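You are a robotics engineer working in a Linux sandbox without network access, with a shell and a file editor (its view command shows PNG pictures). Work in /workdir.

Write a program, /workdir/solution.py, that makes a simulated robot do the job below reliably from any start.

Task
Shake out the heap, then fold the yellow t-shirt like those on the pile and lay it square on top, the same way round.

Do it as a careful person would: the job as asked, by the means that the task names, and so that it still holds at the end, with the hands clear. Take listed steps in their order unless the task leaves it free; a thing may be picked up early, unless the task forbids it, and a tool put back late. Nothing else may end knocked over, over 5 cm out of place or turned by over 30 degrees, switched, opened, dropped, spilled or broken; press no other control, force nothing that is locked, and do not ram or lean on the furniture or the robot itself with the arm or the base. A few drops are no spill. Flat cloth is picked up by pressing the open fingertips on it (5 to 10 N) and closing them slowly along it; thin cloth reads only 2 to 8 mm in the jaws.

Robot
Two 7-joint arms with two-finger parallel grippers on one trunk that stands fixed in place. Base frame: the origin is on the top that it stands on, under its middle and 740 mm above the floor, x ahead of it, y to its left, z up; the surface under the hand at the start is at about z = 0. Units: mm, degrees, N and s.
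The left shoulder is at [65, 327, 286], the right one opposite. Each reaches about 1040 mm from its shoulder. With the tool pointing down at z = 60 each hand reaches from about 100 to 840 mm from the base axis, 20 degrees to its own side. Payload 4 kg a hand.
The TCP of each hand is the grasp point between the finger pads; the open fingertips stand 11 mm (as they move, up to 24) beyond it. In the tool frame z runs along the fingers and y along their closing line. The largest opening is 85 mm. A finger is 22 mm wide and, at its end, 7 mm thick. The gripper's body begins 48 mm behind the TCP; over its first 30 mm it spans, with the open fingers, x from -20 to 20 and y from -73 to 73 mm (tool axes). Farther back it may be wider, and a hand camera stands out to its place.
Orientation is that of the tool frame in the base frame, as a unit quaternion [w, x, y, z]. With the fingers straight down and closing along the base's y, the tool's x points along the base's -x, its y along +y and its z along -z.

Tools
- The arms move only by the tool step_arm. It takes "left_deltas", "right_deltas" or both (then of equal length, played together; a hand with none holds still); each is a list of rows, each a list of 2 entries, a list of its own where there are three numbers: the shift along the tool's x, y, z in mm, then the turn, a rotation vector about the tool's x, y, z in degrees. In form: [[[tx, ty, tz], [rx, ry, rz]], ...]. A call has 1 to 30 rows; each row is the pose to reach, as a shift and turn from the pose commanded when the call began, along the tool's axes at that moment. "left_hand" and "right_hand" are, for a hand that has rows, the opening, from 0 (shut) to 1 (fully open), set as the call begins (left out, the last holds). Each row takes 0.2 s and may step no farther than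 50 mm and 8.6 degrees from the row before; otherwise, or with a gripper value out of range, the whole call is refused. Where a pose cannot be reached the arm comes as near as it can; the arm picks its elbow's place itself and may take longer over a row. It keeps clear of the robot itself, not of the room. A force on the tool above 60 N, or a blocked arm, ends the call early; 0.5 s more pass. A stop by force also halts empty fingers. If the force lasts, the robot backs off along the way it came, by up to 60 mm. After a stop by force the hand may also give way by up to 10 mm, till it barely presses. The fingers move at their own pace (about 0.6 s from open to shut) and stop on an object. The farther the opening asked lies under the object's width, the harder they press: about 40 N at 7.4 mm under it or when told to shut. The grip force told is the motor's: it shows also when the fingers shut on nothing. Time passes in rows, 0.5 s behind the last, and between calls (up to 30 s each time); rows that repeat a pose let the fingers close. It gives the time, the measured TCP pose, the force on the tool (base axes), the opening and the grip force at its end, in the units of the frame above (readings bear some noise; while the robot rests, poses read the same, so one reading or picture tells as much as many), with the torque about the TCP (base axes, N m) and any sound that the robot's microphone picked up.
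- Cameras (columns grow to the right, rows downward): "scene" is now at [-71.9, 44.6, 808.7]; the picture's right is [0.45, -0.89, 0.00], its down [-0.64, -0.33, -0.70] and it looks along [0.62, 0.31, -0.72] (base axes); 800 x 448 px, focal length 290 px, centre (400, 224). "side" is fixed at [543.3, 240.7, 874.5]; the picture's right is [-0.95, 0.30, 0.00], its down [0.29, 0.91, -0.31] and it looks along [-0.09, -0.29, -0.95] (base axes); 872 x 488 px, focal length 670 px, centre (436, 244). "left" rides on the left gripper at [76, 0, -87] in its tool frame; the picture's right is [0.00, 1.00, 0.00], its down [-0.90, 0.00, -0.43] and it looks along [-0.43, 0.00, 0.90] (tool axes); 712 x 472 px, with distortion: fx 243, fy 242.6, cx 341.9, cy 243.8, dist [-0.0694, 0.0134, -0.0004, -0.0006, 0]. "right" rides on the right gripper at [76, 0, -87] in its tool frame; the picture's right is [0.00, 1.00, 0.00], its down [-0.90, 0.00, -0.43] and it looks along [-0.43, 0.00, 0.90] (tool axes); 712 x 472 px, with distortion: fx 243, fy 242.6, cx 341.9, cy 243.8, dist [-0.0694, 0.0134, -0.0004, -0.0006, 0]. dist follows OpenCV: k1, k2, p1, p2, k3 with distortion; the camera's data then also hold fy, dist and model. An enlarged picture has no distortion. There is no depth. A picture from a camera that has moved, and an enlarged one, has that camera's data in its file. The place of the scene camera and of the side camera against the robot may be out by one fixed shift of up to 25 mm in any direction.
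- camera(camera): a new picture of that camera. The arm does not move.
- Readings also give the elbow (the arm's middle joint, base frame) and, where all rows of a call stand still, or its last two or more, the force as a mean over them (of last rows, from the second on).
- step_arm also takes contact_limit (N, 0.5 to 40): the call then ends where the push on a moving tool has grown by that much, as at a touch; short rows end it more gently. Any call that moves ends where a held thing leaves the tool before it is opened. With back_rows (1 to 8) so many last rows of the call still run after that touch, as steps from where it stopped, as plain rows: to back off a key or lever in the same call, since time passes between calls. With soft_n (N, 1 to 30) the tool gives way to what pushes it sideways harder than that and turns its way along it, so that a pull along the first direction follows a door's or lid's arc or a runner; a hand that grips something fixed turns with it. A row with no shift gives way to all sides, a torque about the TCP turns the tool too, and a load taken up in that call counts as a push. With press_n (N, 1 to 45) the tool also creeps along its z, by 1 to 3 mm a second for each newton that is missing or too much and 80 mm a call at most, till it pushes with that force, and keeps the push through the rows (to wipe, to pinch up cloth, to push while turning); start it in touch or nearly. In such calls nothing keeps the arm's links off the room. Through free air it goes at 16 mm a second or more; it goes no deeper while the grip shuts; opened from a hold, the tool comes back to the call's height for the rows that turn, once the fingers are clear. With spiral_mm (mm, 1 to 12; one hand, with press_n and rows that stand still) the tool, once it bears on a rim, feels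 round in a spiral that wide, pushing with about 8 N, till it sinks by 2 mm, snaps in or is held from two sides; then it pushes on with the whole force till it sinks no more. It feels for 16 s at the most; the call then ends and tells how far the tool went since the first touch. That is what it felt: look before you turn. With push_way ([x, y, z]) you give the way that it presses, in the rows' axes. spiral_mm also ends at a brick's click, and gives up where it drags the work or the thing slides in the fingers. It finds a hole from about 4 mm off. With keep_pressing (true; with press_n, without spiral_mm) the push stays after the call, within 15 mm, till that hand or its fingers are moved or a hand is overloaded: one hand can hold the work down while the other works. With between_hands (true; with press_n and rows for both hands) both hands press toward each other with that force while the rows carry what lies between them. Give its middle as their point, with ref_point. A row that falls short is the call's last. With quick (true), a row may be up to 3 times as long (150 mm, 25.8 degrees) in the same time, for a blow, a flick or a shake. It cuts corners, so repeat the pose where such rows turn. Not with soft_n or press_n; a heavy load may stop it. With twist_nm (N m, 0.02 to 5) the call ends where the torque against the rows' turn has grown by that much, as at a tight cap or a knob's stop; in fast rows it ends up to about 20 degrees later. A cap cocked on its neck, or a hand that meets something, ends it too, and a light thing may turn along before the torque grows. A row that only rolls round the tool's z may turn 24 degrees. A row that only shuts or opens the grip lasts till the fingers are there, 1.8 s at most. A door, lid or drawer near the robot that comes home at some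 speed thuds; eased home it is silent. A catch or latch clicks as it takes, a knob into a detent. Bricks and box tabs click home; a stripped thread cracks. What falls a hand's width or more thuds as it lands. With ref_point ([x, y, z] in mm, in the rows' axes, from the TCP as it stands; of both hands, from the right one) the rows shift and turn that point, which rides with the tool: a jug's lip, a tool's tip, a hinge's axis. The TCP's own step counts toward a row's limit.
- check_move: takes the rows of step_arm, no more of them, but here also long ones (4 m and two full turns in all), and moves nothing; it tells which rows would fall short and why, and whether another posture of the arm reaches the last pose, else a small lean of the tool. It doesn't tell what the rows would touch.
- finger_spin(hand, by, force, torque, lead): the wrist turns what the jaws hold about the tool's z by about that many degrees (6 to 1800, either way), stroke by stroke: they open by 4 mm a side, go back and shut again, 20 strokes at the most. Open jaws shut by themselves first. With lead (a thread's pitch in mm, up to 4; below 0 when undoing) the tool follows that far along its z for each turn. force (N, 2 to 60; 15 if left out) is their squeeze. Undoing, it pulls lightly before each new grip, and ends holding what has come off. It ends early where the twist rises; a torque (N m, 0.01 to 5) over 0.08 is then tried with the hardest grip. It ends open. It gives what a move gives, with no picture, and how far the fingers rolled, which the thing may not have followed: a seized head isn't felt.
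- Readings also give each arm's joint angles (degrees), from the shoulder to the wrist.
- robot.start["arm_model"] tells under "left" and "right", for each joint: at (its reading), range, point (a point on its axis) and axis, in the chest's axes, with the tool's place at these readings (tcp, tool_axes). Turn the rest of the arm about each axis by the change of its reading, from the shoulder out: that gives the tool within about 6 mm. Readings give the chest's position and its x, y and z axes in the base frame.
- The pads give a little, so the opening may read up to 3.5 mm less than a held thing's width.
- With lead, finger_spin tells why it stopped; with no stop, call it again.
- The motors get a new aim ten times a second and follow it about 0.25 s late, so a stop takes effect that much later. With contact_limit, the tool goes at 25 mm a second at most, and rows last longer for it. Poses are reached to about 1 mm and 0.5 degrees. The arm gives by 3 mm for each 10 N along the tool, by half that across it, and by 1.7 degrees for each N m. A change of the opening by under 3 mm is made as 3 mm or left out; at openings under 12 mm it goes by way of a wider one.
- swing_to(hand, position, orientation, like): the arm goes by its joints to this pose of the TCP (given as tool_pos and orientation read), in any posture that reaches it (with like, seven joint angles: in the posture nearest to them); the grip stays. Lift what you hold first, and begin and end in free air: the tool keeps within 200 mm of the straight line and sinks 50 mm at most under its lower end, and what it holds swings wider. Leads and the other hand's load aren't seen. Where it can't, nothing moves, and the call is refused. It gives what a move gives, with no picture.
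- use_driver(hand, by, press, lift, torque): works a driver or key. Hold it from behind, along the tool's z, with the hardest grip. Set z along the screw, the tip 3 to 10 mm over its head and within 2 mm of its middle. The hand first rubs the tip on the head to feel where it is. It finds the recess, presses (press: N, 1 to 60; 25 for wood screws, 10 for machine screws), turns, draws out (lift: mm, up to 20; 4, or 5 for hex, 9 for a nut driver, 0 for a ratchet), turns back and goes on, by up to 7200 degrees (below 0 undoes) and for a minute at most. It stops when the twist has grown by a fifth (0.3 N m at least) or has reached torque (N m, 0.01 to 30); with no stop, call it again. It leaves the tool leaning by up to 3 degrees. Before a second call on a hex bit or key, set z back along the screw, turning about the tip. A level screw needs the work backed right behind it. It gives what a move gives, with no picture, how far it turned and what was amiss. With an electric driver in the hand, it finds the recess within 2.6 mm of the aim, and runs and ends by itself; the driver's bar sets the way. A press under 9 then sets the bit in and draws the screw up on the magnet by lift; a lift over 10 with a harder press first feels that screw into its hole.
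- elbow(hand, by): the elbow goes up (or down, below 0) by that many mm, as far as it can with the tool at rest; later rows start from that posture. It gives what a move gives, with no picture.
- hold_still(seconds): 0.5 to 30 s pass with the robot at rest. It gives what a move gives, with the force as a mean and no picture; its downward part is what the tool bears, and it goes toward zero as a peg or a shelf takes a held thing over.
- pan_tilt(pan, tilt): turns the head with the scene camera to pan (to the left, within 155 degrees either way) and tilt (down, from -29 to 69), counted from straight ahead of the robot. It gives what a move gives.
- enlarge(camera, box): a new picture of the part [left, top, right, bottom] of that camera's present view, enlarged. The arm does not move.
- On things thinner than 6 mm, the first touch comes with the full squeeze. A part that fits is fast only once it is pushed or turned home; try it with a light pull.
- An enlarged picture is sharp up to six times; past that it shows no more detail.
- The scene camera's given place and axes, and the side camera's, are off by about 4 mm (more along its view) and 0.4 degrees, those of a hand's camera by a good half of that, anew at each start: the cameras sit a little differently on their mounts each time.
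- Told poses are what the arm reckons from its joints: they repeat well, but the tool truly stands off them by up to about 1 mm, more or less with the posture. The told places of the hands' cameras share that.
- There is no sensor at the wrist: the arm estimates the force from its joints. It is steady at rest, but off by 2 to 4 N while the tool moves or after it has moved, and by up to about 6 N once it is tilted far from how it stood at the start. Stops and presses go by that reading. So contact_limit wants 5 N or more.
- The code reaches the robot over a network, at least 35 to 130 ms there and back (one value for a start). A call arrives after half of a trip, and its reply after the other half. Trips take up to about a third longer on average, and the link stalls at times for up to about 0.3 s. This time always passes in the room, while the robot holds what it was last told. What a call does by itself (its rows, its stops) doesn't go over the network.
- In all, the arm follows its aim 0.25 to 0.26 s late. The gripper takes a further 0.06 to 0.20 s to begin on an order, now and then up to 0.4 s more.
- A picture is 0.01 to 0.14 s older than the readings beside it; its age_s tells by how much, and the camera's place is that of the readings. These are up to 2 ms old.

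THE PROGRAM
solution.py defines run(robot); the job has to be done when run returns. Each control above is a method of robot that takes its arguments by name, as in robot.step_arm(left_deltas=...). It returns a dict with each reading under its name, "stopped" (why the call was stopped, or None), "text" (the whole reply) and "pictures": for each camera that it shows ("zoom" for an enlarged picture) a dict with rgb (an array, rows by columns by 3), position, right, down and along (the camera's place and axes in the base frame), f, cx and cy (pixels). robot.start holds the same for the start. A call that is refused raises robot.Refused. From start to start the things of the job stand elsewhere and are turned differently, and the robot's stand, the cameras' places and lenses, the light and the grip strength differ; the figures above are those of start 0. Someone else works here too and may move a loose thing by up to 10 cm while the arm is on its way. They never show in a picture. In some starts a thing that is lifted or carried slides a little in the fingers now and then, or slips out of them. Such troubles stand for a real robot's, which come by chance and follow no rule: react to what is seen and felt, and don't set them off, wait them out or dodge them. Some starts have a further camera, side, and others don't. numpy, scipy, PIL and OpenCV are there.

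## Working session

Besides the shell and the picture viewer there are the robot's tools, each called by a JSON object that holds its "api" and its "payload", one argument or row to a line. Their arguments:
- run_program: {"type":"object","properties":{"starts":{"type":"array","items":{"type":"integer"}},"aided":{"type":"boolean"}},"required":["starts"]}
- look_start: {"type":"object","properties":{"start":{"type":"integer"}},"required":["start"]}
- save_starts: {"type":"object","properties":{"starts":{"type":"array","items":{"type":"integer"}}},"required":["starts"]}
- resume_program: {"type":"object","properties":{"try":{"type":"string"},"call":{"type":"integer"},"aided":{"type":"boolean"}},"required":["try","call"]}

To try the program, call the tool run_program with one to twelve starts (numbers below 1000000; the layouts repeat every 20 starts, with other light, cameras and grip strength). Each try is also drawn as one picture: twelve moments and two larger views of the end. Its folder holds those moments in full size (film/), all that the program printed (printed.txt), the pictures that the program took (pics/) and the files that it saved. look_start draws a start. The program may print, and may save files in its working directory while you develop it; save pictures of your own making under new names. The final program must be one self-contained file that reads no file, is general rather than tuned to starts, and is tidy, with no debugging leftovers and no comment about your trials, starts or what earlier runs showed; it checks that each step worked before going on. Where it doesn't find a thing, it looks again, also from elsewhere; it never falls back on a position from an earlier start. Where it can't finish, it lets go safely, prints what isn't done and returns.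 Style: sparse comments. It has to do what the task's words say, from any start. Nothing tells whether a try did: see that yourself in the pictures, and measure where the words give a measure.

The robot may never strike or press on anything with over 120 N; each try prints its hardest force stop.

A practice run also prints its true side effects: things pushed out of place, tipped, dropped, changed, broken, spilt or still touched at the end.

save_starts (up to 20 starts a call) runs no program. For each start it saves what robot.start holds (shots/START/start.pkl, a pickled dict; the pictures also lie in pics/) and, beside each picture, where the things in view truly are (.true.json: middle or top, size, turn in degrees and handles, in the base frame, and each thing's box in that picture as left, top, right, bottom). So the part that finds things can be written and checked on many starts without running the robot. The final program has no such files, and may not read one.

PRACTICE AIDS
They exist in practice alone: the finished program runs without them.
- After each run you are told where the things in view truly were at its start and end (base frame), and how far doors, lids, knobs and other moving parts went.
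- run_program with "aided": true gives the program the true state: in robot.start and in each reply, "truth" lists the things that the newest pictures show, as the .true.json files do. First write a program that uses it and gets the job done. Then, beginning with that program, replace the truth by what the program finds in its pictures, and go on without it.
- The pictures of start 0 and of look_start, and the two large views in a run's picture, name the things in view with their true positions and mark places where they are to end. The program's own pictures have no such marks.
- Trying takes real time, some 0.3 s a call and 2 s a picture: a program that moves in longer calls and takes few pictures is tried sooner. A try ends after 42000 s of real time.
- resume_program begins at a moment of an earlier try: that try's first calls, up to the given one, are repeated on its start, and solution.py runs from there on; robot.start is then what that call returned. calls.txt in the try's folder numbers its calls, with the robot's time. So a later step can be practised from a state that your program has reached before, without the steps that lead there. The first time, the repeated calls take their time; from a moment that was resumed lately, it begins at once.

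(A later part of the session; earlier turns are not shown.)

```bash
cd /workdir && cat src/expbase.py src/xh.py src/xh2.py && cat tools/sim.py tools/simx.py tools/plans.py tools/lays.py tools/fits.py tools/tops.py tools/crop.py tools/env.py tools/layouts.py
```

```text
MODEL = {'left': {'at': [122.46, -43.04, 72.24, 91.64, 41.44, 100.83, 133.16], 'range': [[-175.0, 175.0], [-126.0, 126.0], [-175.0, 175.0], [2.0, 145.0], [-175.0, 175.0], [-117.0, 117.0], [-175.0, 175.0]], 'point': [[60.0, 330.0, -128.3], [64.5, 327.1, 0.0], [147.0, 444.8, 153.8], [220.0, 563.3, 311.7], [356.3, 411.5, 354.9], [427.5, 335.6, 374.7], [427.3, 335.6, 207.2]], 'axis': [[0.0, 0.0, -1.0], [0.8438, -0.5367, 0.0], [0.3663, 0.5759, 0.7309], [0.6309, 0.4236, -0.65], [0.6732, -0.7154, 0.1872], [0.7282, 0.6854, 0.0003], [-0.0003, 0.0007, -1.0]], 'slides': [False, False, False, False, False, False, False], 'tcp': [427.3, 335.7, 65.2], 'tool_axes': [[-1.0, -0.0019, 0.0003], [-0.0019, 1.0, 0.0007], [-0.0003, 0.0007, -1.0]]}, 'right': {'at': [12.12, 23.46, -27.5, 84.39, 11.03, 74.88, 139.6], 'range': [[-175.0, 175.0], [-126.0, 126.0], [-175.0, 175.0], [2.0, 145.0], [-175.0, 175.0], [-117.0, 117.0], [-175.0, 175.0]], 'point': [[60.0, -330.0, -128.3], [61.1, -335.3, 0.0], [144.3, -323.9, 193.0], [222.4, -301.3, 387.2], [371.4, -165.6, 333.8], [449.0, -99.0, 306.1], [448.8, -99.0, 138.7]], 'axis': [[0.0, 0.0, 1.0], [-0.21, 0.9777, 0.0], [-0.3892, -0.0836, -0.9174], [-0.6005, 0.7782, 0.1838], [-0.7333, -0.6276, 0.2617], [-0.6504, 0.7596, -0.0008], [0.0002, 0.0012, 1.0]], 'slides': [False, False, False, False, False, False, False], 'tcp': [448.8, -99.2, -3.4], 'tool_axes': [[-1.0, -0.0029, 0.0002], [-0.0029, 1.0, -0.0012], [-0.0002, -0.0012, -1.0]]}}
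def setup(robot):
    global SNAP
    SNAP = False
    robot = Logged(robot); robot.start = dict(robot.start); robot.start['arm_model'] = MODEL; robot.start['chest position'] = [0.0, -0.1, 285.9]
    f = Folder(robot); f.room = Room((np.array([way(45 + 90 * k) for k in range(4)]), vec(658, 268, 664, 530)), f.arms)
    f.room.put_pile(Pile(329, 371, 149, 203, 228, 41)); f.width = 208; f.handed = -1; f.watch_pile = lambda pics: None
    return f
def snap(f, *cams):
    for c in cams or ('scene', 'side'):
        try: f.arms.picture(c)
        except KeyError: pass
def field(*polygons):
    m = np.any([SHEET.fill(p) for p in polygons], 0)
    return SHEET.res * (ndi.distance_transform_edt(~m) - ndi.distance_transform_edt(m))
def fit(sight, dist, guess):
    rim = sight.rim[::3]; side = np.sign(guess.x @ across(guess.y))
    frame = lambda p: Frame(p[:2], side * across(way(p[2])), way(p[2]))
    misfit = lambda p: ndi.map_coordinates(dist, SHEET.cell(frame(p).local(rim)).T[::-1], order=1, mode='nearest')
    p = vec(guess.origin, bearing(guess.y))
    for scale in (25, 6): p = optimize.least_squares(misfit, p, loss='cauchy', f_scale=scale, max_nfev=30).x
    log('fit', p, np.percentile(np.abs(misfit(p)), [50, 90]))
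    return frame(p)
def axes(origin, heading): return Frame(vec(origin), way(heading - 90), way(heading))
HALVED = field(np.maximum(OUTLINE - (0, LENGTH / 2), (-999, 0)), np.array([(172, 0), (172, 235), (-172, 235), (-172, 0)]))

def tell(f, what):
    T, P = f.arms.robot.truth, f.room.pile.frame
    if T: log('TRUE', what, *[k + ' ' + str(np.c_[P.local(np.array(T[k]).reshape(-1, 3)[:, :2]), np.array(T[k]).reshape(-1, 3)[:, 2]].round().astype(int).tolist()).replace(' ', '') for k in ('corners', 'own_corners', 'neck', 'centre')], T['top_z'], T['lies_open'])
def run(robot):
    f = setup(robot); arms = f.arms
    sight = Sight([arms.picture(h) for h in HANDS], f.room, (470, 10), 3); dump(sight)
    F = fit(sight, FROM_EDGE, axes((292, -115), 35))
    lay = Frame(200 * way(45) + 315 * way(-45), way(45), way(135))
    spots = {h: f.stance(h, F(-s * 140, 235), bearing(F.y), 10, lay(19, s * 140)) for h, s in zip(HANDS, (1, -1))}
    f.pinch(spots, {LEFT: F.x, RIGHT: -F.x}); snap(f, 'left', 'side')
    f.go(f.pair(F(0, 235), 200, f.span()), f.pair(lay(270, 0), 280, f.span(), lay.y)); snap(f)
    f.lay(lay, {LEFT: (19, 140), RIGHT: (19, -140)}, 235); snap(f, 'side', 'left')
    f.release(slide=-lay.x * 40)
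    sight = f.look(lay(120, 0), lay.y, 6); snap(f)
    G = fit(sight, HALVED, axes(lay.origin, 45))
    P = f.room.pile.frame; z0 = 41
    ys = {LEFT: 197, RIGHT: 17}
    turn = wrap(bearing(P.y) - bearing(G.y))
    spots = {h: pose(G(104, y), 0, bearing(G.y)) for h, y in ys.items()}
    f.pinch(spots, {LEFT: -G.y, RIGHT: G.y}, thickness=6); snap(f, 'left', 'right', 'side')
    span = f.span()
    f.go(f.pair(G(0, 107), 250, span), f.pair(G(-60, 107), 430, span)); snap(f)
    line = f.line(); here = G(-60, 107); there = P(60, -10)
    f.go(*[f.pair(here + (there - here) * k, 430, span, way(bearing(line) + turn * k)) for k in np.linspace(0, 1, 7)[1:]]); snap(f)
    at = lambda x, z: f.pair(P(x, -10), z0 + z, span)
    f.go(at(60, 350), at(-40, 255), step=35); snap(f)
    f.go(at(-115, 170), step=35); snap(f)
    f.go(at(-20, 105), step=35); snap(f)
    last = at(85, 21); last[LEFT][4:] = -P.x * 25
    f.go(at(60, 38), last, step=30); snap(f, 'scene', 'side', 'left', 'right')
    arms.move({h: arms.at(h, z=z0 + 14) for h in HANDS})
    f.release(slide=P.x * 40, opening=30); snap(f)
    arms.move({RIGHT: f.rest(RIGHT)}, step=100)
    for aside in (-110, 110):
        arms.move({LEFT: arms.viewpoint(LEFT, P.origin + aside * way(arms.heading(LEFT, P.origin) + 90), 340)}, step=100, grip={LEFT: 85}); snap(f, 'left')
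    snap(f)
def run(robot):
    f = setup(robot); arms = f.arms
    sight = Sight([arms.picture(h) for h in HANDS], f.room, (470, 10), 3); dump(sight)
    F = fit(sight, FROM_EDGE, axes((292, -115), 35))
    lay = Frame(200 * way(45) + 315 * way(-45), way(45), way(135))
    spots = {h: f.stance(h, F(-s * 140, 238), bearing(F.y), 10, lay(19, s * 140)) for h, s in zip(HANDS, (1, -1))}
    f.pinch(spots, {LEFT: F.x, RIGHT: -F.x})
    f.go(f.pair(F(0, 235), 200, f.span()), f.pair(lay(290, 0), 265, f.span(), lay.y), step=70)
    f.lay(lay, {LEFT: (19, 140), RIGHT: (19, -140)}, 235)
    f.release(slide=-lay.x * 40)
    sight = f.look(lay(120, 0), lay.y, 6)
    G = fit(sight, HALVED, axes(lay.origin, 45))
    P = f.room.pile.frame; z0 = 41; B = -1
    ys = {LEFT: 197, RIGHT: 20}
    turn = wrap(bearing(P.y) - bearing(G.y))
    spots = {h: pose(G(B * 112, y), 0, bearing(G.y)) for h, y in ys.items()}
    f.pinch(spots, {LEFT: -G.y, RIGHT: G.y}, thickness=6)
    span = f.span()
    line = f.line(); here = G(0, 107); there = P(B * 100, -8)
    f.go(f.pair(G(B * 60, 107), 250, span), f.pair(here, 430, span), step=70)
    f.go(*[f.pair(here + (there - here) * k, 430, span, way(bearing(line) + turn * k)) for k in np.linspace(0, 1, 7)[1:]], step=70); snap(f, 'side'); tell(f, 'hang')
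    at = lambda x, z: f.pair(P(B * x, -8), z0 + z, span)
    for k, (start, far, low) in enumerate([((100, 385), (-165, 235), (-140, 185)), ((70, 385), (-135, 235), (-120, 185)), ((100, 385), (-185, 215), (-150, 165))]):
        if k: f.go(at(-40, 200), at(20, 330), at(*start), step=70); arms.move(*[{h: arms.at(h) for h in HANDS}] * 2)
        f.go(at(*start), at(*far), step=40); snap(f, 'side', 'right'); tell(f, f'far {k}')
        last = at(90, 20); last[RIGHT][4:] = -B * P.x * 25
        f.go(at(*low), at(-20, 100), at(60, 36), last, step=35); snap(f, 'scene', 'side', 'left', 'right'); tell(f, f'laid {k}')
    arms.move({h: arms.at(h, z=z0 + 14) for h in HANDS})
    f.release(slide=B * P.x * 35, opening=30)
    arms.move({RIGHT: f.rest(RIGHT)}, step=100)
    for aside in (-110, 110):
        arms.move({LEFT: arms.viewpoint(LEFT, P.origin + aside * way(arms.heading(LEFT, P.origin) + 90), 340)}, step=100, grip={LEFT: 85}); snap(f, 'left')
    snap(f); tell(f, 'end')
"Kinematic robot + crude cloth + renderer: for logic and reach tests only."
import sys,numpy as np,cv2; sys.path[:0]=['/workdir','/workdir/tools']
import solution as S
from mock import Mock,Refused,Rot
from layouts import layout
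class Sim(Mock):
    def __init__(s,i,slips=()):
        super().__init__(i%20); s.rng=np.random.default_rng(i); s.slips=list(slips); s.start.pop('truth')
        (a,b),heap,piles=layout(i%20); m=i%20 in(6,16)
        s.N=np.array([S.way(45+90*k) for k in range(4)]); s.o=S.vec(a,900 if m else 800-b,800-a if m else 900,b)
        p=piles[0]; s.pile=S.Pile(*p['centre'][:2],p['yaw']+90,202,230,36)
        r=17.2; gx,gy=np.meshgrid(np.arange(-16,16),np.arange(0,28)); cells=[(x,y) for x,y in zip(gx.ravel(),gy.ravel()) if cv2.pointPolygonTest(S.OUTLINE.astype(np.float32),(float((x+.5)*r),float((y+.5)*r)),False)>0]
        idx={}; s.Q=np.array([[idx.setdefault((x+i_,y+j),len(idx)) for i_,j in((0,0),(1,0),(1,1),(0,1))] for x,y in cells])
        s.M=np.array(list(idx),float)*r
        E={tuple(sorted((q[i_],q[j]))) for q in s.Q for i_,j in((0,1),(1,2),(2,3),(3,0),(0,2),(1,3))}; s.E=np.array(list(E)); s.L=S.norm(s.M[s.E[:,0]]-s.M[s.E[:,1]])
        s.deg=np.bincount(s.E.ravel())[:,None]; c=s.M[s.Q].mean(1); s.ink=(np.abs(c[:,0])<45)&(c[:,1]>240)&(c[:,1]<335)&(np.arange(len(c))%2==0)
        ang=s.rng.uniform(0,6.3); R=np.array([[np.cos(ang),np.sin(ang)],[-np.sin(ang),np.cos(ang)]]); P=(s.M-s.rng.uniform((-100,120),(100,350)))@R
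        tri=lambda v,w:np.abs((v+w)%(4*w)-2*w)-w
        s.X=np.c_[tri(P,72)+heap['centre'][:2],np.full(len(P),2.)]; s.V=np.zeros_like(s.X); s.stamp=s.rng.random(len(P))*.01; s.held={}; s.heap=True; s.film=[]; s.cheat=True; s.hung=False; s.pending=None
        s.base={c:s.start['pictures'][c] for c in('scene','left','right')}; s.rays={}
    def support(s,X): return np.where((s.o-X[:,:2]@s.N.T).min(1)>0,np.where((s.pile.distance(X[:,:2])<0),36,0),-740)+2.
    def tipframe(s,h):
        p,R,_,_=s.A[h].fk(s.q[h]); return p+R[:,2]*24,R
    def cloth(s,T,prev):
        if s.heap and not s.held: return
        n=max(1,int(T*40)); dt=T/n; now={h:s.tipframe(h) for h in s.held}; a,b=s.E.T; N=len(s.X)
        for k in range(1,n+1):
            X0=s.X; s.V*=.88; s.V[:,2]-=9810*dt; X=X0+s.V*dt+np.c_[np.zeros((N,2)),s.rng.random(N)*.3]
            sup=s.support(X0); sup=np.where((X0[:,2]<-12),-738,sup)
            pins={h:(lambda f:f(prev.get(h,now[h]))*(1-k/n)+f(now[h])*k/n)(lambda t:t[0]+s.held[h][1]@t[1].T) for h in s.held}
            for it in range(10):
                for h,(ids,off,d,near) in s.held.items():
                    v=X-pins[h][near]; l=S.norm(v)+1e-9; X-=v*np.maximum(1-d*1.01/l,0)[:,None]; X[ids]=pins[h]
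                v=X[b]-X[a]; l=S.norm(v)+1e-9; c=v*((1-s.L/l)*np.where(l>s.L,1,.35))[:,None]
                X+=np.stack([np.bincount(a,c[:,j],N)-np.bincount(b,c[:,j],N) for j in range(3)],1)/s.deg*1.3
                low=X[:,2]<sup; X[:,2]=np.maximum(X[:,2],sup)
            con=X[:,2]<sup+1.5; dx=X[:,:2]-X0[:,:2]; l=S.norm(dx)+1e-9; X[con,:2]-=(dx*np.minimum(1,3/l)[:,None])[con]
            for h,(ids,off,d,near) in s.held.items():
                v=X-pins[h][near]; l=S.norm(v)+1e-9; X-=v*np.maximum(1-d*1.01/l,0)[:,None]; X[ids]=pins[h]
            s.V=(X-X0)/dt; s.V[con,:2]*=.3; s.X=X; s.stamp[X[:,2]>sup+7]=s.t+dt*k
    def close(s,h,w):
        t,R=s.tipframe(h); loc=(s.X-t)@R
        ids=np.flatnonzero((np.abs(loc[:,0])<13)&(np.abs(loc[:,1])<w/2+2)&(loc[:,2]<(70 if s.heap else 16))&(loc[:,2]>-30))
        if not len(ids): s.w[h]=0.; return
        if s.heap: ids=ids[np.argsort(-s.stamp[ids])[:1]]; s.heap=False
        off=np.c_[loc[ids,0],loc[ids,1]*.1,-np.maximum(w/2-np.abs(loc[ids,1]),0)]
        D=S.norm(s.M[:,None]-s.M[ids]); s.held[h]=(ids,off,D.min(1),D.argmin(1)); s.w[h]=4.
        S.log('      mock grip',h,s.M[ids].mean(0),len(ids))
    def ideal(s,laid=False):
        hs=list(s.held); m=[s.M[s.held[h][0]].mean(0) for h in hs]; t=[s.tipframe(h)[0] for h in hs]; d=s.M-m[0]
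        if len(hs)==1:
            r=S.norm(d); th=np.arctan2(d[:,1],d[:,0]); s.X=t[0]+np.c_[.15*r*np.cos(5*th),.15*r*np.sin(3*th),-.97*r]
        else:
            u=S.unit(m[1]-m[0]); a=d@u; b=d@S.across(u); U=S.unit(t[1]-t[0]); n=np.cross(U,S.UP)
            s.hung=not laid; s.stamp[:]=s.t; t0=(t[0]+t[1])/2-U*S.norm(m[1]-m[0])/2
            if laid: bb=b*np.sign(b.mean()); bb=np.where(bb.min()>-75,bb+15,np.abs(bb)); s.X=t0+a[:,None]*U+bb[:,None]*n*np.sign((s.X-t0).mean(0)@n); s.X[:,2]=s.support(s.X).clip(0); s.pending=s.X.copy(); s.stamp+=.001*np.sign(b)*-np.sign(b.mean())
            else: s.X=t0+a[:,None]*U-np.abs(b)[:,None]*S.UP+np.sign(b)[:,None]*n*3
        s.X[:,2]=np.maximum(s.X[:,2],2); s.V[:]=0
    def taut(s):
        if len(s.held)<2: return -1e9
        return S.norm(s.tipframe('left')[0]-s.tipframe('right')[0])-s.held['left'][2][s.held['right'][0]].min()
    def step_arm(s,**kw):
        hs=[h for h in s.A if h+'_deltas' in kw]; n=len(kw[hs[0]+'_deltas']); assert 1<=n<=30
        k=3 if kw.get('quick') else 1; txt=''; stop=None
        assert not(kw.get('quick') and ('press_n' in kw or 'contact_limit' in kw))
        base={h:s.A[h].fk(s.q[h])[:2] for h in hs}; prev={h:(np.zeros(3),Rot.identity()) for h in hs}; shut=[]
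        for h in s.A:
            if h+'_hand' in kw:
                assert h in hs and 0<=kw[h+'_hand']<=1
                if kw[h+'_hand']==0: shut.append(h)
                else: s.w[h]=85*kw[h+'_hand']; s.held.pop(h,None)
        if 'contact_limit' in kw and len(s.held)==2 and s.cheat:
            s.cheat=False; sg=s.rng.choice([-1,1])
            for h,x in zip(list(s.held),(sg,-sg)):
                ids=np.array([S.norm(s.M-(x*240,327)).argmin()]); D=S.norm(s.M[:,None]-s.M[ids]); s.held[h]=(ids,np.zeros((1,3)),D.min(1),D.argmin(1))
< truncated lines 183-186 >
...for h in s.held}
            for h in hs:
                t,r=kw[h+'_deltas'][i]; t=np.array(t); r=Rot.from_rotvec(r,degrees=True); d=np.linalg.norm(t-prev[h][0])
                if d>50*k or np.degrees((prev[h][1].inv()*r).magnitude())>8.6*k: raise Refused(f'row {i} {d} {np.degrees((prev[h][1].inv()*r).magnitude())}')
                if 'contact_limit' in kw: dt=max(dt,d/25)
                prev[h]=(t,r); p,R=base[h]; q0=s.q[h].copy(); q=q0.copy(); q[2]*=.8
                q,e=s.A[h].ik(p+R@t,Rot.from_matrix(R)*r,q); dt=max(dt,np.degrees(np.abs(q-q0)).max()/60); s.q[h]=q
                if e>3: txt+=f'\n{h} short row {i} by {e:.0f} q {np.degrees(q).round()}'
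                tip=s.tipframe(h)[0]
                if s.pile.distance(tip[:2])<14 and tip[2]<40 or tip[2]<-6: txt+=f'\n{h} HITS at {tip}'
            s.cloth(min(dt,.3),was); s.t+=dt
            if any(s.tipframe(h)[0][2]>25 for h in s.held): s.pending=None
            d,m=s.sep()
            if (d<0 or m<0) and 'close' not in txt: txt+=f'\nrow {i} close: arms {d:.0f} mast {m:.0f}'
            if 'contact_limit' in kw and s.taut()>-22: stop='touch'; s.ideal(); break
            if s.taut()>90: txt+=f'\nTORN {s.taut():.0f}'; s.held.pop('left'); s.w['left']=0.
            if s.slips and s.t>s.slips[0] and s.held: s.slips.pop(0); h=s.rng.choice(list(s.held)); s.held.pop(h); s.w[h]=0.; stop='left the tool'; break
        if len(s.held)==1 and s.tipframe(next(iter(s.held)))[0][2]>380: s.ideal()
        if len(s.held)==2 and s.hung and max(s.tipframe(h)[0][2] for h in s.held)<15: s.ideal(True)
        if txt: s.bad.append((round(s.t),txt))
        s.cloth(.5,{}); s.t+=.5; L=s.read(txt); L['stopped']=stop; return L
    def check_move(s,**kw):
        q0=dict(s.q); base={h:s.A[h].fk(s.q[h])[:2] for h in s.A}; bad=False
        for i in range(len(kw['left_deltas'])):
            for h in s.A:
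                t,r=kw[h+'_deltas'][i]; p,R=base[h]; q=s.q[h].copy(); q[2]*=.8
                s.q[h],e=s.A[h].ik(p+R@t,Rot.from_matrix(R)*Rot.from_rotvec(r,degrees=True),q); bad|=e>3
            bad|=min(s.sep())<0
        s.q=q0; return {'text':'short' if bad else 'every row is in reach'}
    def render(s,pic,cam):
        H,W=pic['rgb'].shape[:2]
        if cam not in s.rays:
            uv=np.stack(np.meshgrid(np.arange(W)+.5,np.arange(H)+.5),-1).reshape(-1,1,2).astype(np.float32)
            K=np.array([[pic['f'],0,pic['cx']],[0,pic.get('fy',pic['f']),pic['cy']],[0,0,1]]); s.rays[cam]=cv2.undistortPoints(uv,K,np.array([0]*5 if pic.get('dist') is None else pic['dist'],float)).reshape(H,W,2)
        r=s.rays[cam]; C=np.array(pic['position']); D=r[...,:1]*pic['right']+r[...,1:]*pic['down']+pic['along']; at=lambda z:C[:2]+D[...,:2]*((z-C[2])/np.minimum(D[...,2:],-1e-3))
        im=np.where(((s.o-at(0)@s.N.T).min(-1)>0)[...,None],[200,203,200],s.rng.normal(0,12,(H,W,1))+[150,125,130]).clip(0,255).astype(np.uint8)
        for z in(8,22,36): im[s.pile.distance(at(z))<0]=(235,175,40)
        l=s.pile.frame.local(at(36)); im[(S.norm(l-(0,-50))<32)&(np.sin(l[...,0]/3)>0)]=(150,140,100)
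        u,v=S.project(pic,s.X); P=s.X[s.Q]; nrm=np.cross(P[:,2]-P[:,0],P[:,3]-P[:,1]); front=((C-P[:,0])*nrm).sum(1)>0
        for j in np.argsort(np.maximum(P[:,:,2].mean(1)-s.support(P[:,0])-7,0)*1e3+s.stamp[s.Q].max(1)):
            q=s.Q[j]
            if u[q].min()<-2000 or P[j,0,2]<-100: continue
            cv2.fillConvexPoly(im,(np.c_[u[q]-.5,v[q]-.5]*8).astype(np.int32),(130,130,110) if front[j] and s.ink[j] else (240,180,42) if front[j] else (232,172,40),8,3)
        im[S.own_gripper(pic)]=30; return cv2.GaussianBlur(im,(0,0),.7)
    def camera(s,camera):
        pic=dict(s.base[camera])
        if s.pending is not None: s.X=s.pending; s.pending=None
        for k in('position','right','down','along'): pic[k]=np.array(pic[k],float)
        if camera!='scene':
            p,R,_,_=s.A[camera].fk(s.q[camera]); pic.update(position=p+R@[76,0,-87],right=R@[0,1,0],down=R@[-.903,0,-.43],along=R@[-.43,0,.903])
        pic['rgb']=s.render(pic,camera)
        if camera!='right':
            top=dict(position=S.vec(380,100,1500),right=S.vec(0,-1,0),down=S.vec(-1,0,0),along=S.vec(0,0,-1),f=380,cx=150,cy=130,rgb=np.zeros((260,300,3),np.uint8)); s.film.append((round(s.t),s.render(top,'top')[...,::-1]))
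        return {'pictures':{camera:pic},'text':''}
if __name__=='__main__':
    import os,traceback; from sheet import sheet
    for a in sys.argv[1:]:
        i,*slips=map(int,a.split(',')); os.makedirs(f'/tmp/m{i}',exist_ok=True); os.chdir(f'/tmp/m{i}'); S.LOGFILE=None; S.DUMPS[0]=0; S.GIVE_UP=125; S.SNAP=False; m=Sim(i,slips)
        try: S.run(m)
        except Exception: traceback.print_exc(limit=-4)
        cv2.imwrite('film.png',sheet([f for _,f in m.film],6,300,[t for t,_ in m.film])); l=m.pile.frame.local(m.X[:,:2])
        print(i,'t',round(m.t),'box',l.min(0),l.max(0),'neck',l[S.norm(m.M-(0,450)).argmin()],[x.strip() for x in open('log.txt') if 'LOST' in x],str(m.bad)[:400],flush=True)
"runs an experiment file from the flat state of 007_start0 in the mock"
import sys,os,numpy as np,cv2,traceback; sys.path[:0]=['/workdir','/workdir/tools']
import solution as S; from sim import Sim; from sheet import sheet
os.makedirs('/tmp/mx',exist_ok=True); os.chdir('/tmp/mx'); m=Sim(0); m.cheat=False; m.heap=False
F=S.axes((292,-115),35); m.X=np.c_[F.origin+m.M@F.axes,np.full(len(m.M),2.)]
f=S.Folder(m); f.room=S.Room((m.N,m.o),f.arms); f.room.put_pile(m.pile)
for h in S.HANDS: f.arms.swing(h,f.arms.plain(h,f.arms.shoulder[h][:2]+(270,0),420))
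f.view(S.vec(470,10),F.x); m.start.update(f.arms.now); t=m.t; m.base['side']=m.base['scene']
cam=m.camera; m.camera=lambda camera: {'pictures':{}} if camera=='side' else cam(camera)
try: S.run(m)
except Exception: traceback.print_exc(limit=-4)
cv2.imwrite('film.png',sheet([f for _,f in m.film],6,300,[t for t,_ in m.film])); print(round(m.t-t),m.bad)
import sys,numpy as np,cv2; sys.path[:0]=['/workdir','/workdir/tools']
import solution as S
from sim import Sim
from sheet import sheet
import os; os.chdir('/tmp')
class Stop(Exception): pass
ims=[]
for i in map(int,sys.argv[2:] or range(20)):
    m=Sim(i); F=S.Folder(m); F.room=S.Room((m.N,m.o),F.arms); F.note_pile(m.pile)
    im=np.full((400,460,3),60,np.uint8); px=lambda p:np.round(np.c_[230-np.atleast_2d(p)[:,1]*.33,340-np.atleast_2d(p)[:,0]*.33]).astype(np.int32)
    g=np.stack(np.meshgrid(np.arange(460),np.arange(400)),-1); xy=np.dstack([(340-g[...,1])/.33,(230-g[...,0])/.33])
    im[F.room.inside(xy)>0]=230; im[m.pile.distance(xy)<0]=(40,190,240)
    cv2.line(im,*map(tuple,px([m.pile.frame(0,0),m.pile.frame(0,115)])),(0,0,0),2)
    for b in(*F.room.bases.values(),(0,0)): cv2.circle(im,tuple(px(b)[0]),15,(90,90,90),-1)
    txt=F.collar_hand[0]
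    if sys.argv[1]=='b':
      for (sd,(c,f)),col in zip(F.benches.items(),((0,0,255),(255,0,0))):
        txt+=f' {c:.0f}'
        if f: o=S.OUTLINE.copy(); o[:,0]=np.maximum(o[:,0],-105); cv2.polylines(im,[px(f.origin+o@f.axes)],True,col,1)
    else:
      place=F.room.place; got=[]
      def spy(*a,**k): r=place(*a,**k); got.append(r); return r
      F.room.place=spy
      def stop(*a,**k): raise Stop
      F.spread=F.pinch=F.go=stop
      try: F.spread_by_ends()
      except Stop: c,f=got[-1]; txt+=f' e{c:.0f}'; cv2.polylines(im,[px(f.origin+np.array([(0,-260),(0,260),(110,172),(335,172),(335,-172),(110,-172)])@f.axes)],True,(0,0,255),1)
      got.clear()
      try: F.spread_by_hem({'left':S.vec(400,100),'right':S.vec(400,-100)},S.vec(500,0))
      except Stop: c,f=min(got,key=lambda g:g[0]); txt+=f' h{c:.0f}'; cv2.polylines(im,[px(f.origin+(S.OUTLINE[:,::-1]-(20,0))@f.axes)],True,(255,0,0),1)
      for h,col in(('left',(0,160,0)),('right',(160,0,160))):
        F.gripping={h}
        try: F.take_tail(620)
        except Stop: c,f=got[-1]; txt+=f' {h[0]}{c:.0f}'; cv2.arrowedLine(im,*map(tuple,px([f(0,0),f(0,470)])),col,1,tipLength=.05)
    cv2.putText(im,f'{i}: '+txt,(4,20),0,.7,(255,255,255),2); ims.append(im)
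cv2.imwrite('/workdir/v/plans.png',sheet(ims,5,380))
"real lays as test cases: (name, pics, room, frame, span, truth)"
import sys,re,glob,pickle,ast,numpy as np; sys.path[:0]=['/workdir','/workdir/tools']
import solution as S
from tops import pic
from layouts import layout
class R: start=pickle.load(open('/workdir/shots/0/start.pkl','rb'))
def room(i):
    (a,b),heap,piles=layout(i%20); m=i%20 in(6,16); p=piles[0]
    r=S.Room((np.array([S.way(45+90*k) for k in range(4)]),S.vec(a,900 if m else 800-b,800-a if m else 900,b)),S.Arms(R))
    r.put_pile(S.Pile(*p['centre'][:2],p['yaw']+90,203,228,38)); return r
def old():
    out=[]
    for i,prs in {12:[(67,68),(105,106)],4:[(65,66),(104,105)],2:[(66,67),(104,105)],7:[(66,67),(105,106)],18:[(84,85),(121,122)],0:[(67,68),(93,94)]}.items():
        L=open(f'/workdir/runs/007_start{i}/log.txt').read().split('\n'); cases=[]
        for k,l in enumerate(L):
            if 'shirt fit' in l:
                lay=[x for x in L[:k] if re.search(r'/lay \d',x)][-2:]; tr=[x for x in L[:k] if 'truth' in x][-1]
                (l0,r0),(l1,r1)=[[np.array(v.split(),float) for v in re.findall(r' [LR]\[([^\]]*)\]',x)] for x in lay]
                y=S.unit((l1-r1)[:2]); x=S.across(y); x*=np.sign(x@(l0+r0-l1-r1)[:2])
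                a,b=re.search(r'truth (\[\[.*?\]\]) (\[.*?\])',tr).groups()
                cases.append((S.Frame((l1+r1)[:2]/2,x,y),S.norm((l1-r1)[:2]),np.array(ast.literal_eval(a)+[ast.literal_eval(b)],float)))
        for pr,(f,sp,t) in zip(prs,cases): out.append((f'{i}:{pr[0]}',[pic(f'007_start{i}',n) for n in pr],room(i),f,sp,t))
    return out
"draws the shirt fit on real lays"
import sys,time; sys.path[:0]=['/workdir','/workdir/tools']
from lays import *; import cv2; from sheet import sheet
def show(cases,out,cols=4):
  ims=[];lab=[]
  for name,pics,r,f,sp,t in cases:
    msgs=[]; S.log=lambda *a: msgs.append(' '.join(map(str,a)).strip())
    t0=time.time(); s=S.Sight(pics,r,f(190,0),3); t1=time.time(); sh=S.Shirt(s,f,sp); t2=time.time(); H=sh.holds(); op=sh.lies_open(); up=sh.face_up()
    g=S.Grid((190,0),360,1.8); pl=f.origin+g.xy@f.axes
    best=np.full(pl.shape[:2],np.inf); im=np.zeros(pl.shape[:2]+(3,),np.uint8)
    for p in pics:
        P=np.dstack([pl,np.full(pl.shape[:2],3)]); rgb,seen=S.sample(p,P); seen&=S.sample(p,P,S.own_gripper(p).astype(np.uint8))[0]==0; a=S.norm(pl-p['position'][:2]); k=seen&(a<best); best[k]=a[k]; im[k]=rgb[k][:,::-1]
    im[s.read(s.known,pl)==0]//=2; px=lambda q:g.cell(f.local(q)).astype(np.int32)
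    E=S.FLAT.edge; d=sh.hung.local(E)[:,0]
    for q in px(sh.frame.place(E[d>0])): cv2.circle(im,tuple(q.tolist()),0,(0,0,255),-1)
    for q in px(sh.frame.place(sh.mirrored(E[d<=0]))): cv2.circle(im,tuple(q.tolist()),0,(255,0,0),-1)
    for k,q in enumerate([] if t is None else t): cv2.circle(im,tuple(px(q[:2]).tolist()),3,[(255,0,0),(255,0,0),(0,0,255),(0,0,255),(0,160,0)][k],-1)
    for n,side,q,inw,flat in H: cv2.putText(im,n[:2],tuple((px(q)+[5,-3]).tolist()),0,.4,(0,0,0)); cv2.drawMarker(im,tuple(px(q).tolist()),(0,0,0) if flat else (255,0,255),markerSize=9)
    ims.append(im); lab.append(f'{name} {sp:.0f} fit {sh.fit:.2f} open {int(op)} up {int(up)}'); print(name,sh.grips,msgs,round(t1-t0,1),round(t2-t1,1))
  cv2.imwrite(out,sheet(ims,cols,401,lab))
if __name__=='__main__': show(old(),'/workdir/v/a.png')
"tops.py out run n1,n2 n3,n4 ... : merged top views (x up, y left). options c=x,y h=half r=res z= cols="
import sys,glob,json,numpy as np,cv2; sys.path[:0]=['/workdir','/workdir/tools']
import solution as S
from sheet import sheet
def pic(run,n):
    f=glob.glob(f'/workdir/runs/{run}/pics/{int(n):03d}_*.png')[0]; p=json.load(open(f[:-4]+'.json'))
    p=p.get('camera_data',p)
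    for k in('position','right','down','along'): p[k]=np.array(p[k],float)
    p['rgb']=np.ascontiguousarray(cv2.imread(f)[...,::-1]); p['name']=f.split('/')[-1]; return p
def top(pics,c,h,r,z):
    g=S.Grid(c,h,r); best=np.full(g.xy.shape[:2],np.inf); im=np.zeros(g.xy.shape[:2]+(3,),np.uint8)
    for p in pics:
        rgb,seen=S.look_down(p,g,z); a=S.norm(g.xy-p['position'][:2]); t=seen&(a<best); best[t]=a[t]; im[t]=rgb[t]
    im=np.ascontiguousarray(im[::-1,::-1].transpose(1,0,2)[...,::-1])
    for k in range(-1000,1200,100):
        for j in range(-1000,1200,100):
            cv2.circle(im,(int((c[1]+h-j)/r),int((c[0]+h-k)/r)),1,(255,0,0),-1)
    return im
def pairs(run):
    L=sorted(f.split('/')[-1] for f in glob.glob(f'/workdir/runs/{run}/pics/*.png')); out=[]
    for a,b in zip(L,L[1:]):
        if 'left' in a and 'right' in b and int(b[:3])==int(a[:3])+1 and pic(run,a[:3])['position'][2]>300: out.append((a[:3],b[:3]))
    return out
if __name__=='__main__':
    o=dict(c='420,30',h=380,r=1.3,z=4,cols=3); ims=[]; lab=[]
    for a in sys.argv[2:]:
        if '=' in a: k,v=a.split('='); o[k]=v; continue
        if '_start' in a: run=a; continue
        for ns in (pairs(run)[2:] if a=='all' else [pairs(run)[int(a)]] if a[0]=='-' else [a.split(',')]):
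            ims.append(top([pic(run,n) for n in ns],[float(v) for v in o['c'].split(',')],float(o['h']),float(o['r']),float(o['z']))); lab.append(run[4:]+' '+','.join(ns))
    cv2.imwrite(sys.argv[1],sheet(ims,int(o['cols']),ims[0].shape[1],lab))
"crop.py out run x,y,z half cols n1 n2 ...: crops round a place"
import sys,cv2,numpy as np; sys.path[:0]=['/workdir','/workdir/tools']
import solution as S; from tops import pic; from sheet import sheet
out,run,c,half,cols,*ns=sys.argv[1:]; c=np.array(c.split(','),float); ims=[]
for n in ns:
    if '_start' in n: run=n; continue
    p=pic(run,n); u,v=S.project(p,c); r=float(half)*p['f']/((c-p['position'])@p['along']); k=200/r
    ims.append(cv2.warpAffine(p['rgb'][...,::-1],np.array([[k,0,200-k*u],[0,k,170-k*v]]),(400,340),flags=cv2.INTER_CUBIC))
cv2.imwrite(out,sheet(ims,int(cols),400,[n for n in ns if '_start' not in n]))
import sys,pickle,json,time,glob,re; sys.path.insert(0,'/workdir/tools')
from sheet import sheet
from geo import loadpic
import os
exec(''.join(open(f'/workdir/src/{f}.py').read() for f in ('head','vision','motion','room','shirt') if os.path.exists(f'/workdir/src/{f}.py')))
np.set_printoptions(precision=0, suppress=True, linewidth=200)
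def top(pic,g,z=3):
    rgb,seen=sample(pic,g.at(z)); rgb[~seen]=0; return rgb[:,:,::-1].copy()
import json,numpy as np
TAB={0:(659,535),1:(762,477),2:(812,382),3:(717,390),4:(470,529),5:(462,527),6:(527,767),7:(710,424),8:(470,537),9:(770,377),10:(775,479),11:(720,429),12:(662,532),13:(712,437),14:(462,532),15:(663,530),16:(477,662),17:(462,537),18:(708,382),19:(815,332)}
def layout(i):
    T={}
    import glob
    for f in glob.glob(f'/workdir/shots/{i}/pics/000_*.true.json'):
        for t in json.load(open(f))['things']: T[tuple(t['centre'])]=t
    heap=[t for t in T.values() if 'own_corners' in t][0]
    piles=sorted([t for t in T.values() if 'yaw' in t],key=lambda t:-t['centre'][2])
    return TAB[i],heap,piles
```

```bash
cd /workdir && ls runs && cat tools/mock.py && python3 tools/layouts.py; ls v | head -50
```

```text
002_start0
003_start0
003_start15
003_start4
003_start8
004_start0
004_start1
004_start10
004_start11
004_start12
004_start13
004_start15
004_start18
004_start2
004_start3
004_start7
004_start9
005_start0
005_start1
005_start2
005_start3
005_start4
005_start5
005_start6
005_start7
005_start8
005_start9
006_start14
006_start16
006_start18
006_start19
006_start26
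006_start36
007_start0
007_start12
007_start18
007_start2
007_start4
007_start7
008_start0
009_start0
"Kinematic stand-in for the robot: checks row limits and reach."
import sys,pickle,numpy as np; sys.path.insert(0,'/workdir/src')
from lib0 import Arm,Rot
class Refused(Exception): pass
class Mock:
    Refused=Refused
    def __init__(s,i):
        s.start=pickle.load(open(f'/workdir/shots/{i}/start.pkl','rb'))
        import json
        T={}
        for c in ('scene','left','right'):
            for t in json.load(open(f'/workdir/shots/{i}/pics/000_{c}.true.json'))['things']: T[tuple(t['centre'])]=t
        s.start['truth']=list(T.values())
        s.A={h:Arm(s.start['arm_model'][h],np.array(s.start['chest position'])) for h in('left','right')}
        s.q={h:np.radians(s.start[h+'_joint angles']) for h in s.A}; s.w={h:85. for h in s.A}; s.t=0; s.bad=[]; s.minsep=1e9
    def read(s,text=''):
        L={'time':round(s.t,1),'stopped':None,'text':'time'+text,'pictures':{}}
        for h,a in s.A.items():
            p,R,P,_=a.fk(s.q[h])
            L[h+'_tool_pos']=np.round(p,1).tolist(); L[h+'_orientation']=np.round(np.roll(Rot.from_matrix(R).as_quat(),1),3).tolist()
            L[h+'_ft_force']=[0,0,0]; L[h+'_grip_width']=s.w[h]; L[h+'_grip_force']=0; L[h+'_joint angles']=np.degrees(s.q[h]).round(1).tolist(); L[h+'_elbow']=P[3].tolist()
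        return L
    def swing_to(s,hand,position,orientation,like=None):
        q,e=s.A[hand].ik(np.array(position),Rot.from_quat(np.roll(orientation,-1)),np.radians(like),200)
        if e>2: raise Refused('swing')
        if np.abs(np.degrees(q)-like).max()>8: print('like differs',np.degrees(q),like)
        s.q[hand]=q; s.t+=3; return s.read()
    def sep(s):
        pts={}
        for h,a in s.A.items():
            p,R,P,_=a.fk(s.q[h]); c=[]
            for A,B,r in((P[1],P[3],48),(P[3],P[5],45),(P[5],p-R[:,2]*110,45),(p-R[:,2]*110,p-R[:,2]*48,40),(p-R[:,2]*48,p,12)):
                c+=[np.r_[A+(B-A)*k,r] for k in np.linspace(0,1,8)]
            c+=[np.r_[p+R@[76,0,-87],25],np.r_[p+R@[55,0,-160],30]]+[np.r_[p+R@[0,k*(25+s.w[h]*.35),-50],20] for k in(-1,1)]
            pts[h]=np.array(c)
        a,b=pts['left'],pts['right']
        d=(np.linalg.norm(a[:,None,:3]-b[None,:,:3],axis=2)-a[:,None,3]-b[None,:,3]).min()
        mast=np.array([[0,0,50],[40,0,100],[0,0,150]]+[[-z*.08,0,z] for z in range(200,850,50)])
        m=min((np.linalg.norm(c[:,None,:3]-mast[None],axis=2)-c[:,None,3]-45).min() for c in(a,b))
        return d,m
    def step_arm(s,**kw):
        hs=[h for h in s.A if h+'_deltas' in kw]; n=len(kw[hs[0]+'_deltas']); assert 1<=n<=30
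        k=3 if kw.get('quick') else 1; txt=''
        assert not(kw.get('quick') and ('press_n' in kw or 'soft_n' in kw))
        base={h:s.A[h].fk(s.q[h])[:2] for h in hs}; prev={h:(np.zeros(3),Rot.identity()) for h in hs}
        for h in s.A:
            if h+'_hand' in kw: assert h in hs and 0<=kw[h+'_hand']<=1; s.w[h]=max(4.,85*kw[h+'_hand'])
        for i in range(n):
            dt=.2
            for h in hs:
                assert len(kw[h+'_deltas'])==n
                t,r=kw[h+'_deltas'][i]; t=np.array(t); r=Rot.from_rotvec(r,degrees=True)
                if np.linalg.norm(t-prev[h][0])>50*k or np.degrees((prev[h][1].inv()*r).magnitude())>8.6*k: raise Refused(f'row {i} {np.linalg.norm(t-prev[h][0])} {np.degrees((prev[h][1].inv()*r).magnitude())}')
                prev[h]=(t,r); p,R=base[h]
                q0=s.q[h].copy(); q=q0.copy(); q[2]*=.8
                q,e=s.A[h].ik(p+R@t,Rot.from_matrix(R)*r,q)
                dt=max(dt,np.degrees(np.abs(q-q0)).max()/60); s.q[h]=q
                if e>3: txt+=f'\n{h} short row {i} by {e:.0f} q {np.degrees(q).round()}'
            s.t+=dt
            d,m=s.sep()
            if d<10 or m<10: txt+=f'\nrow {i} close: arms {d:.0f} mast {m:.0f}'
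            if txt: break
        if txt: s.bad.append(txt)
        s.t+=.5; return s.read(txt)
    def pan_tilt(s,**kw): s.t+=1.5; return s.read()
    def hold_still(s,seconds): s.t+=seconds; return s.read()
    def camera(s,camera): return {'pictures':{camera:s.start['pictures'][camera]},'text':''}
    def enlarge(s,camera,box): return {'pictures':{'zoom':s.start['pictures'][camera]},'text':''}
a.png
b.png
p1.png
plans.png
```

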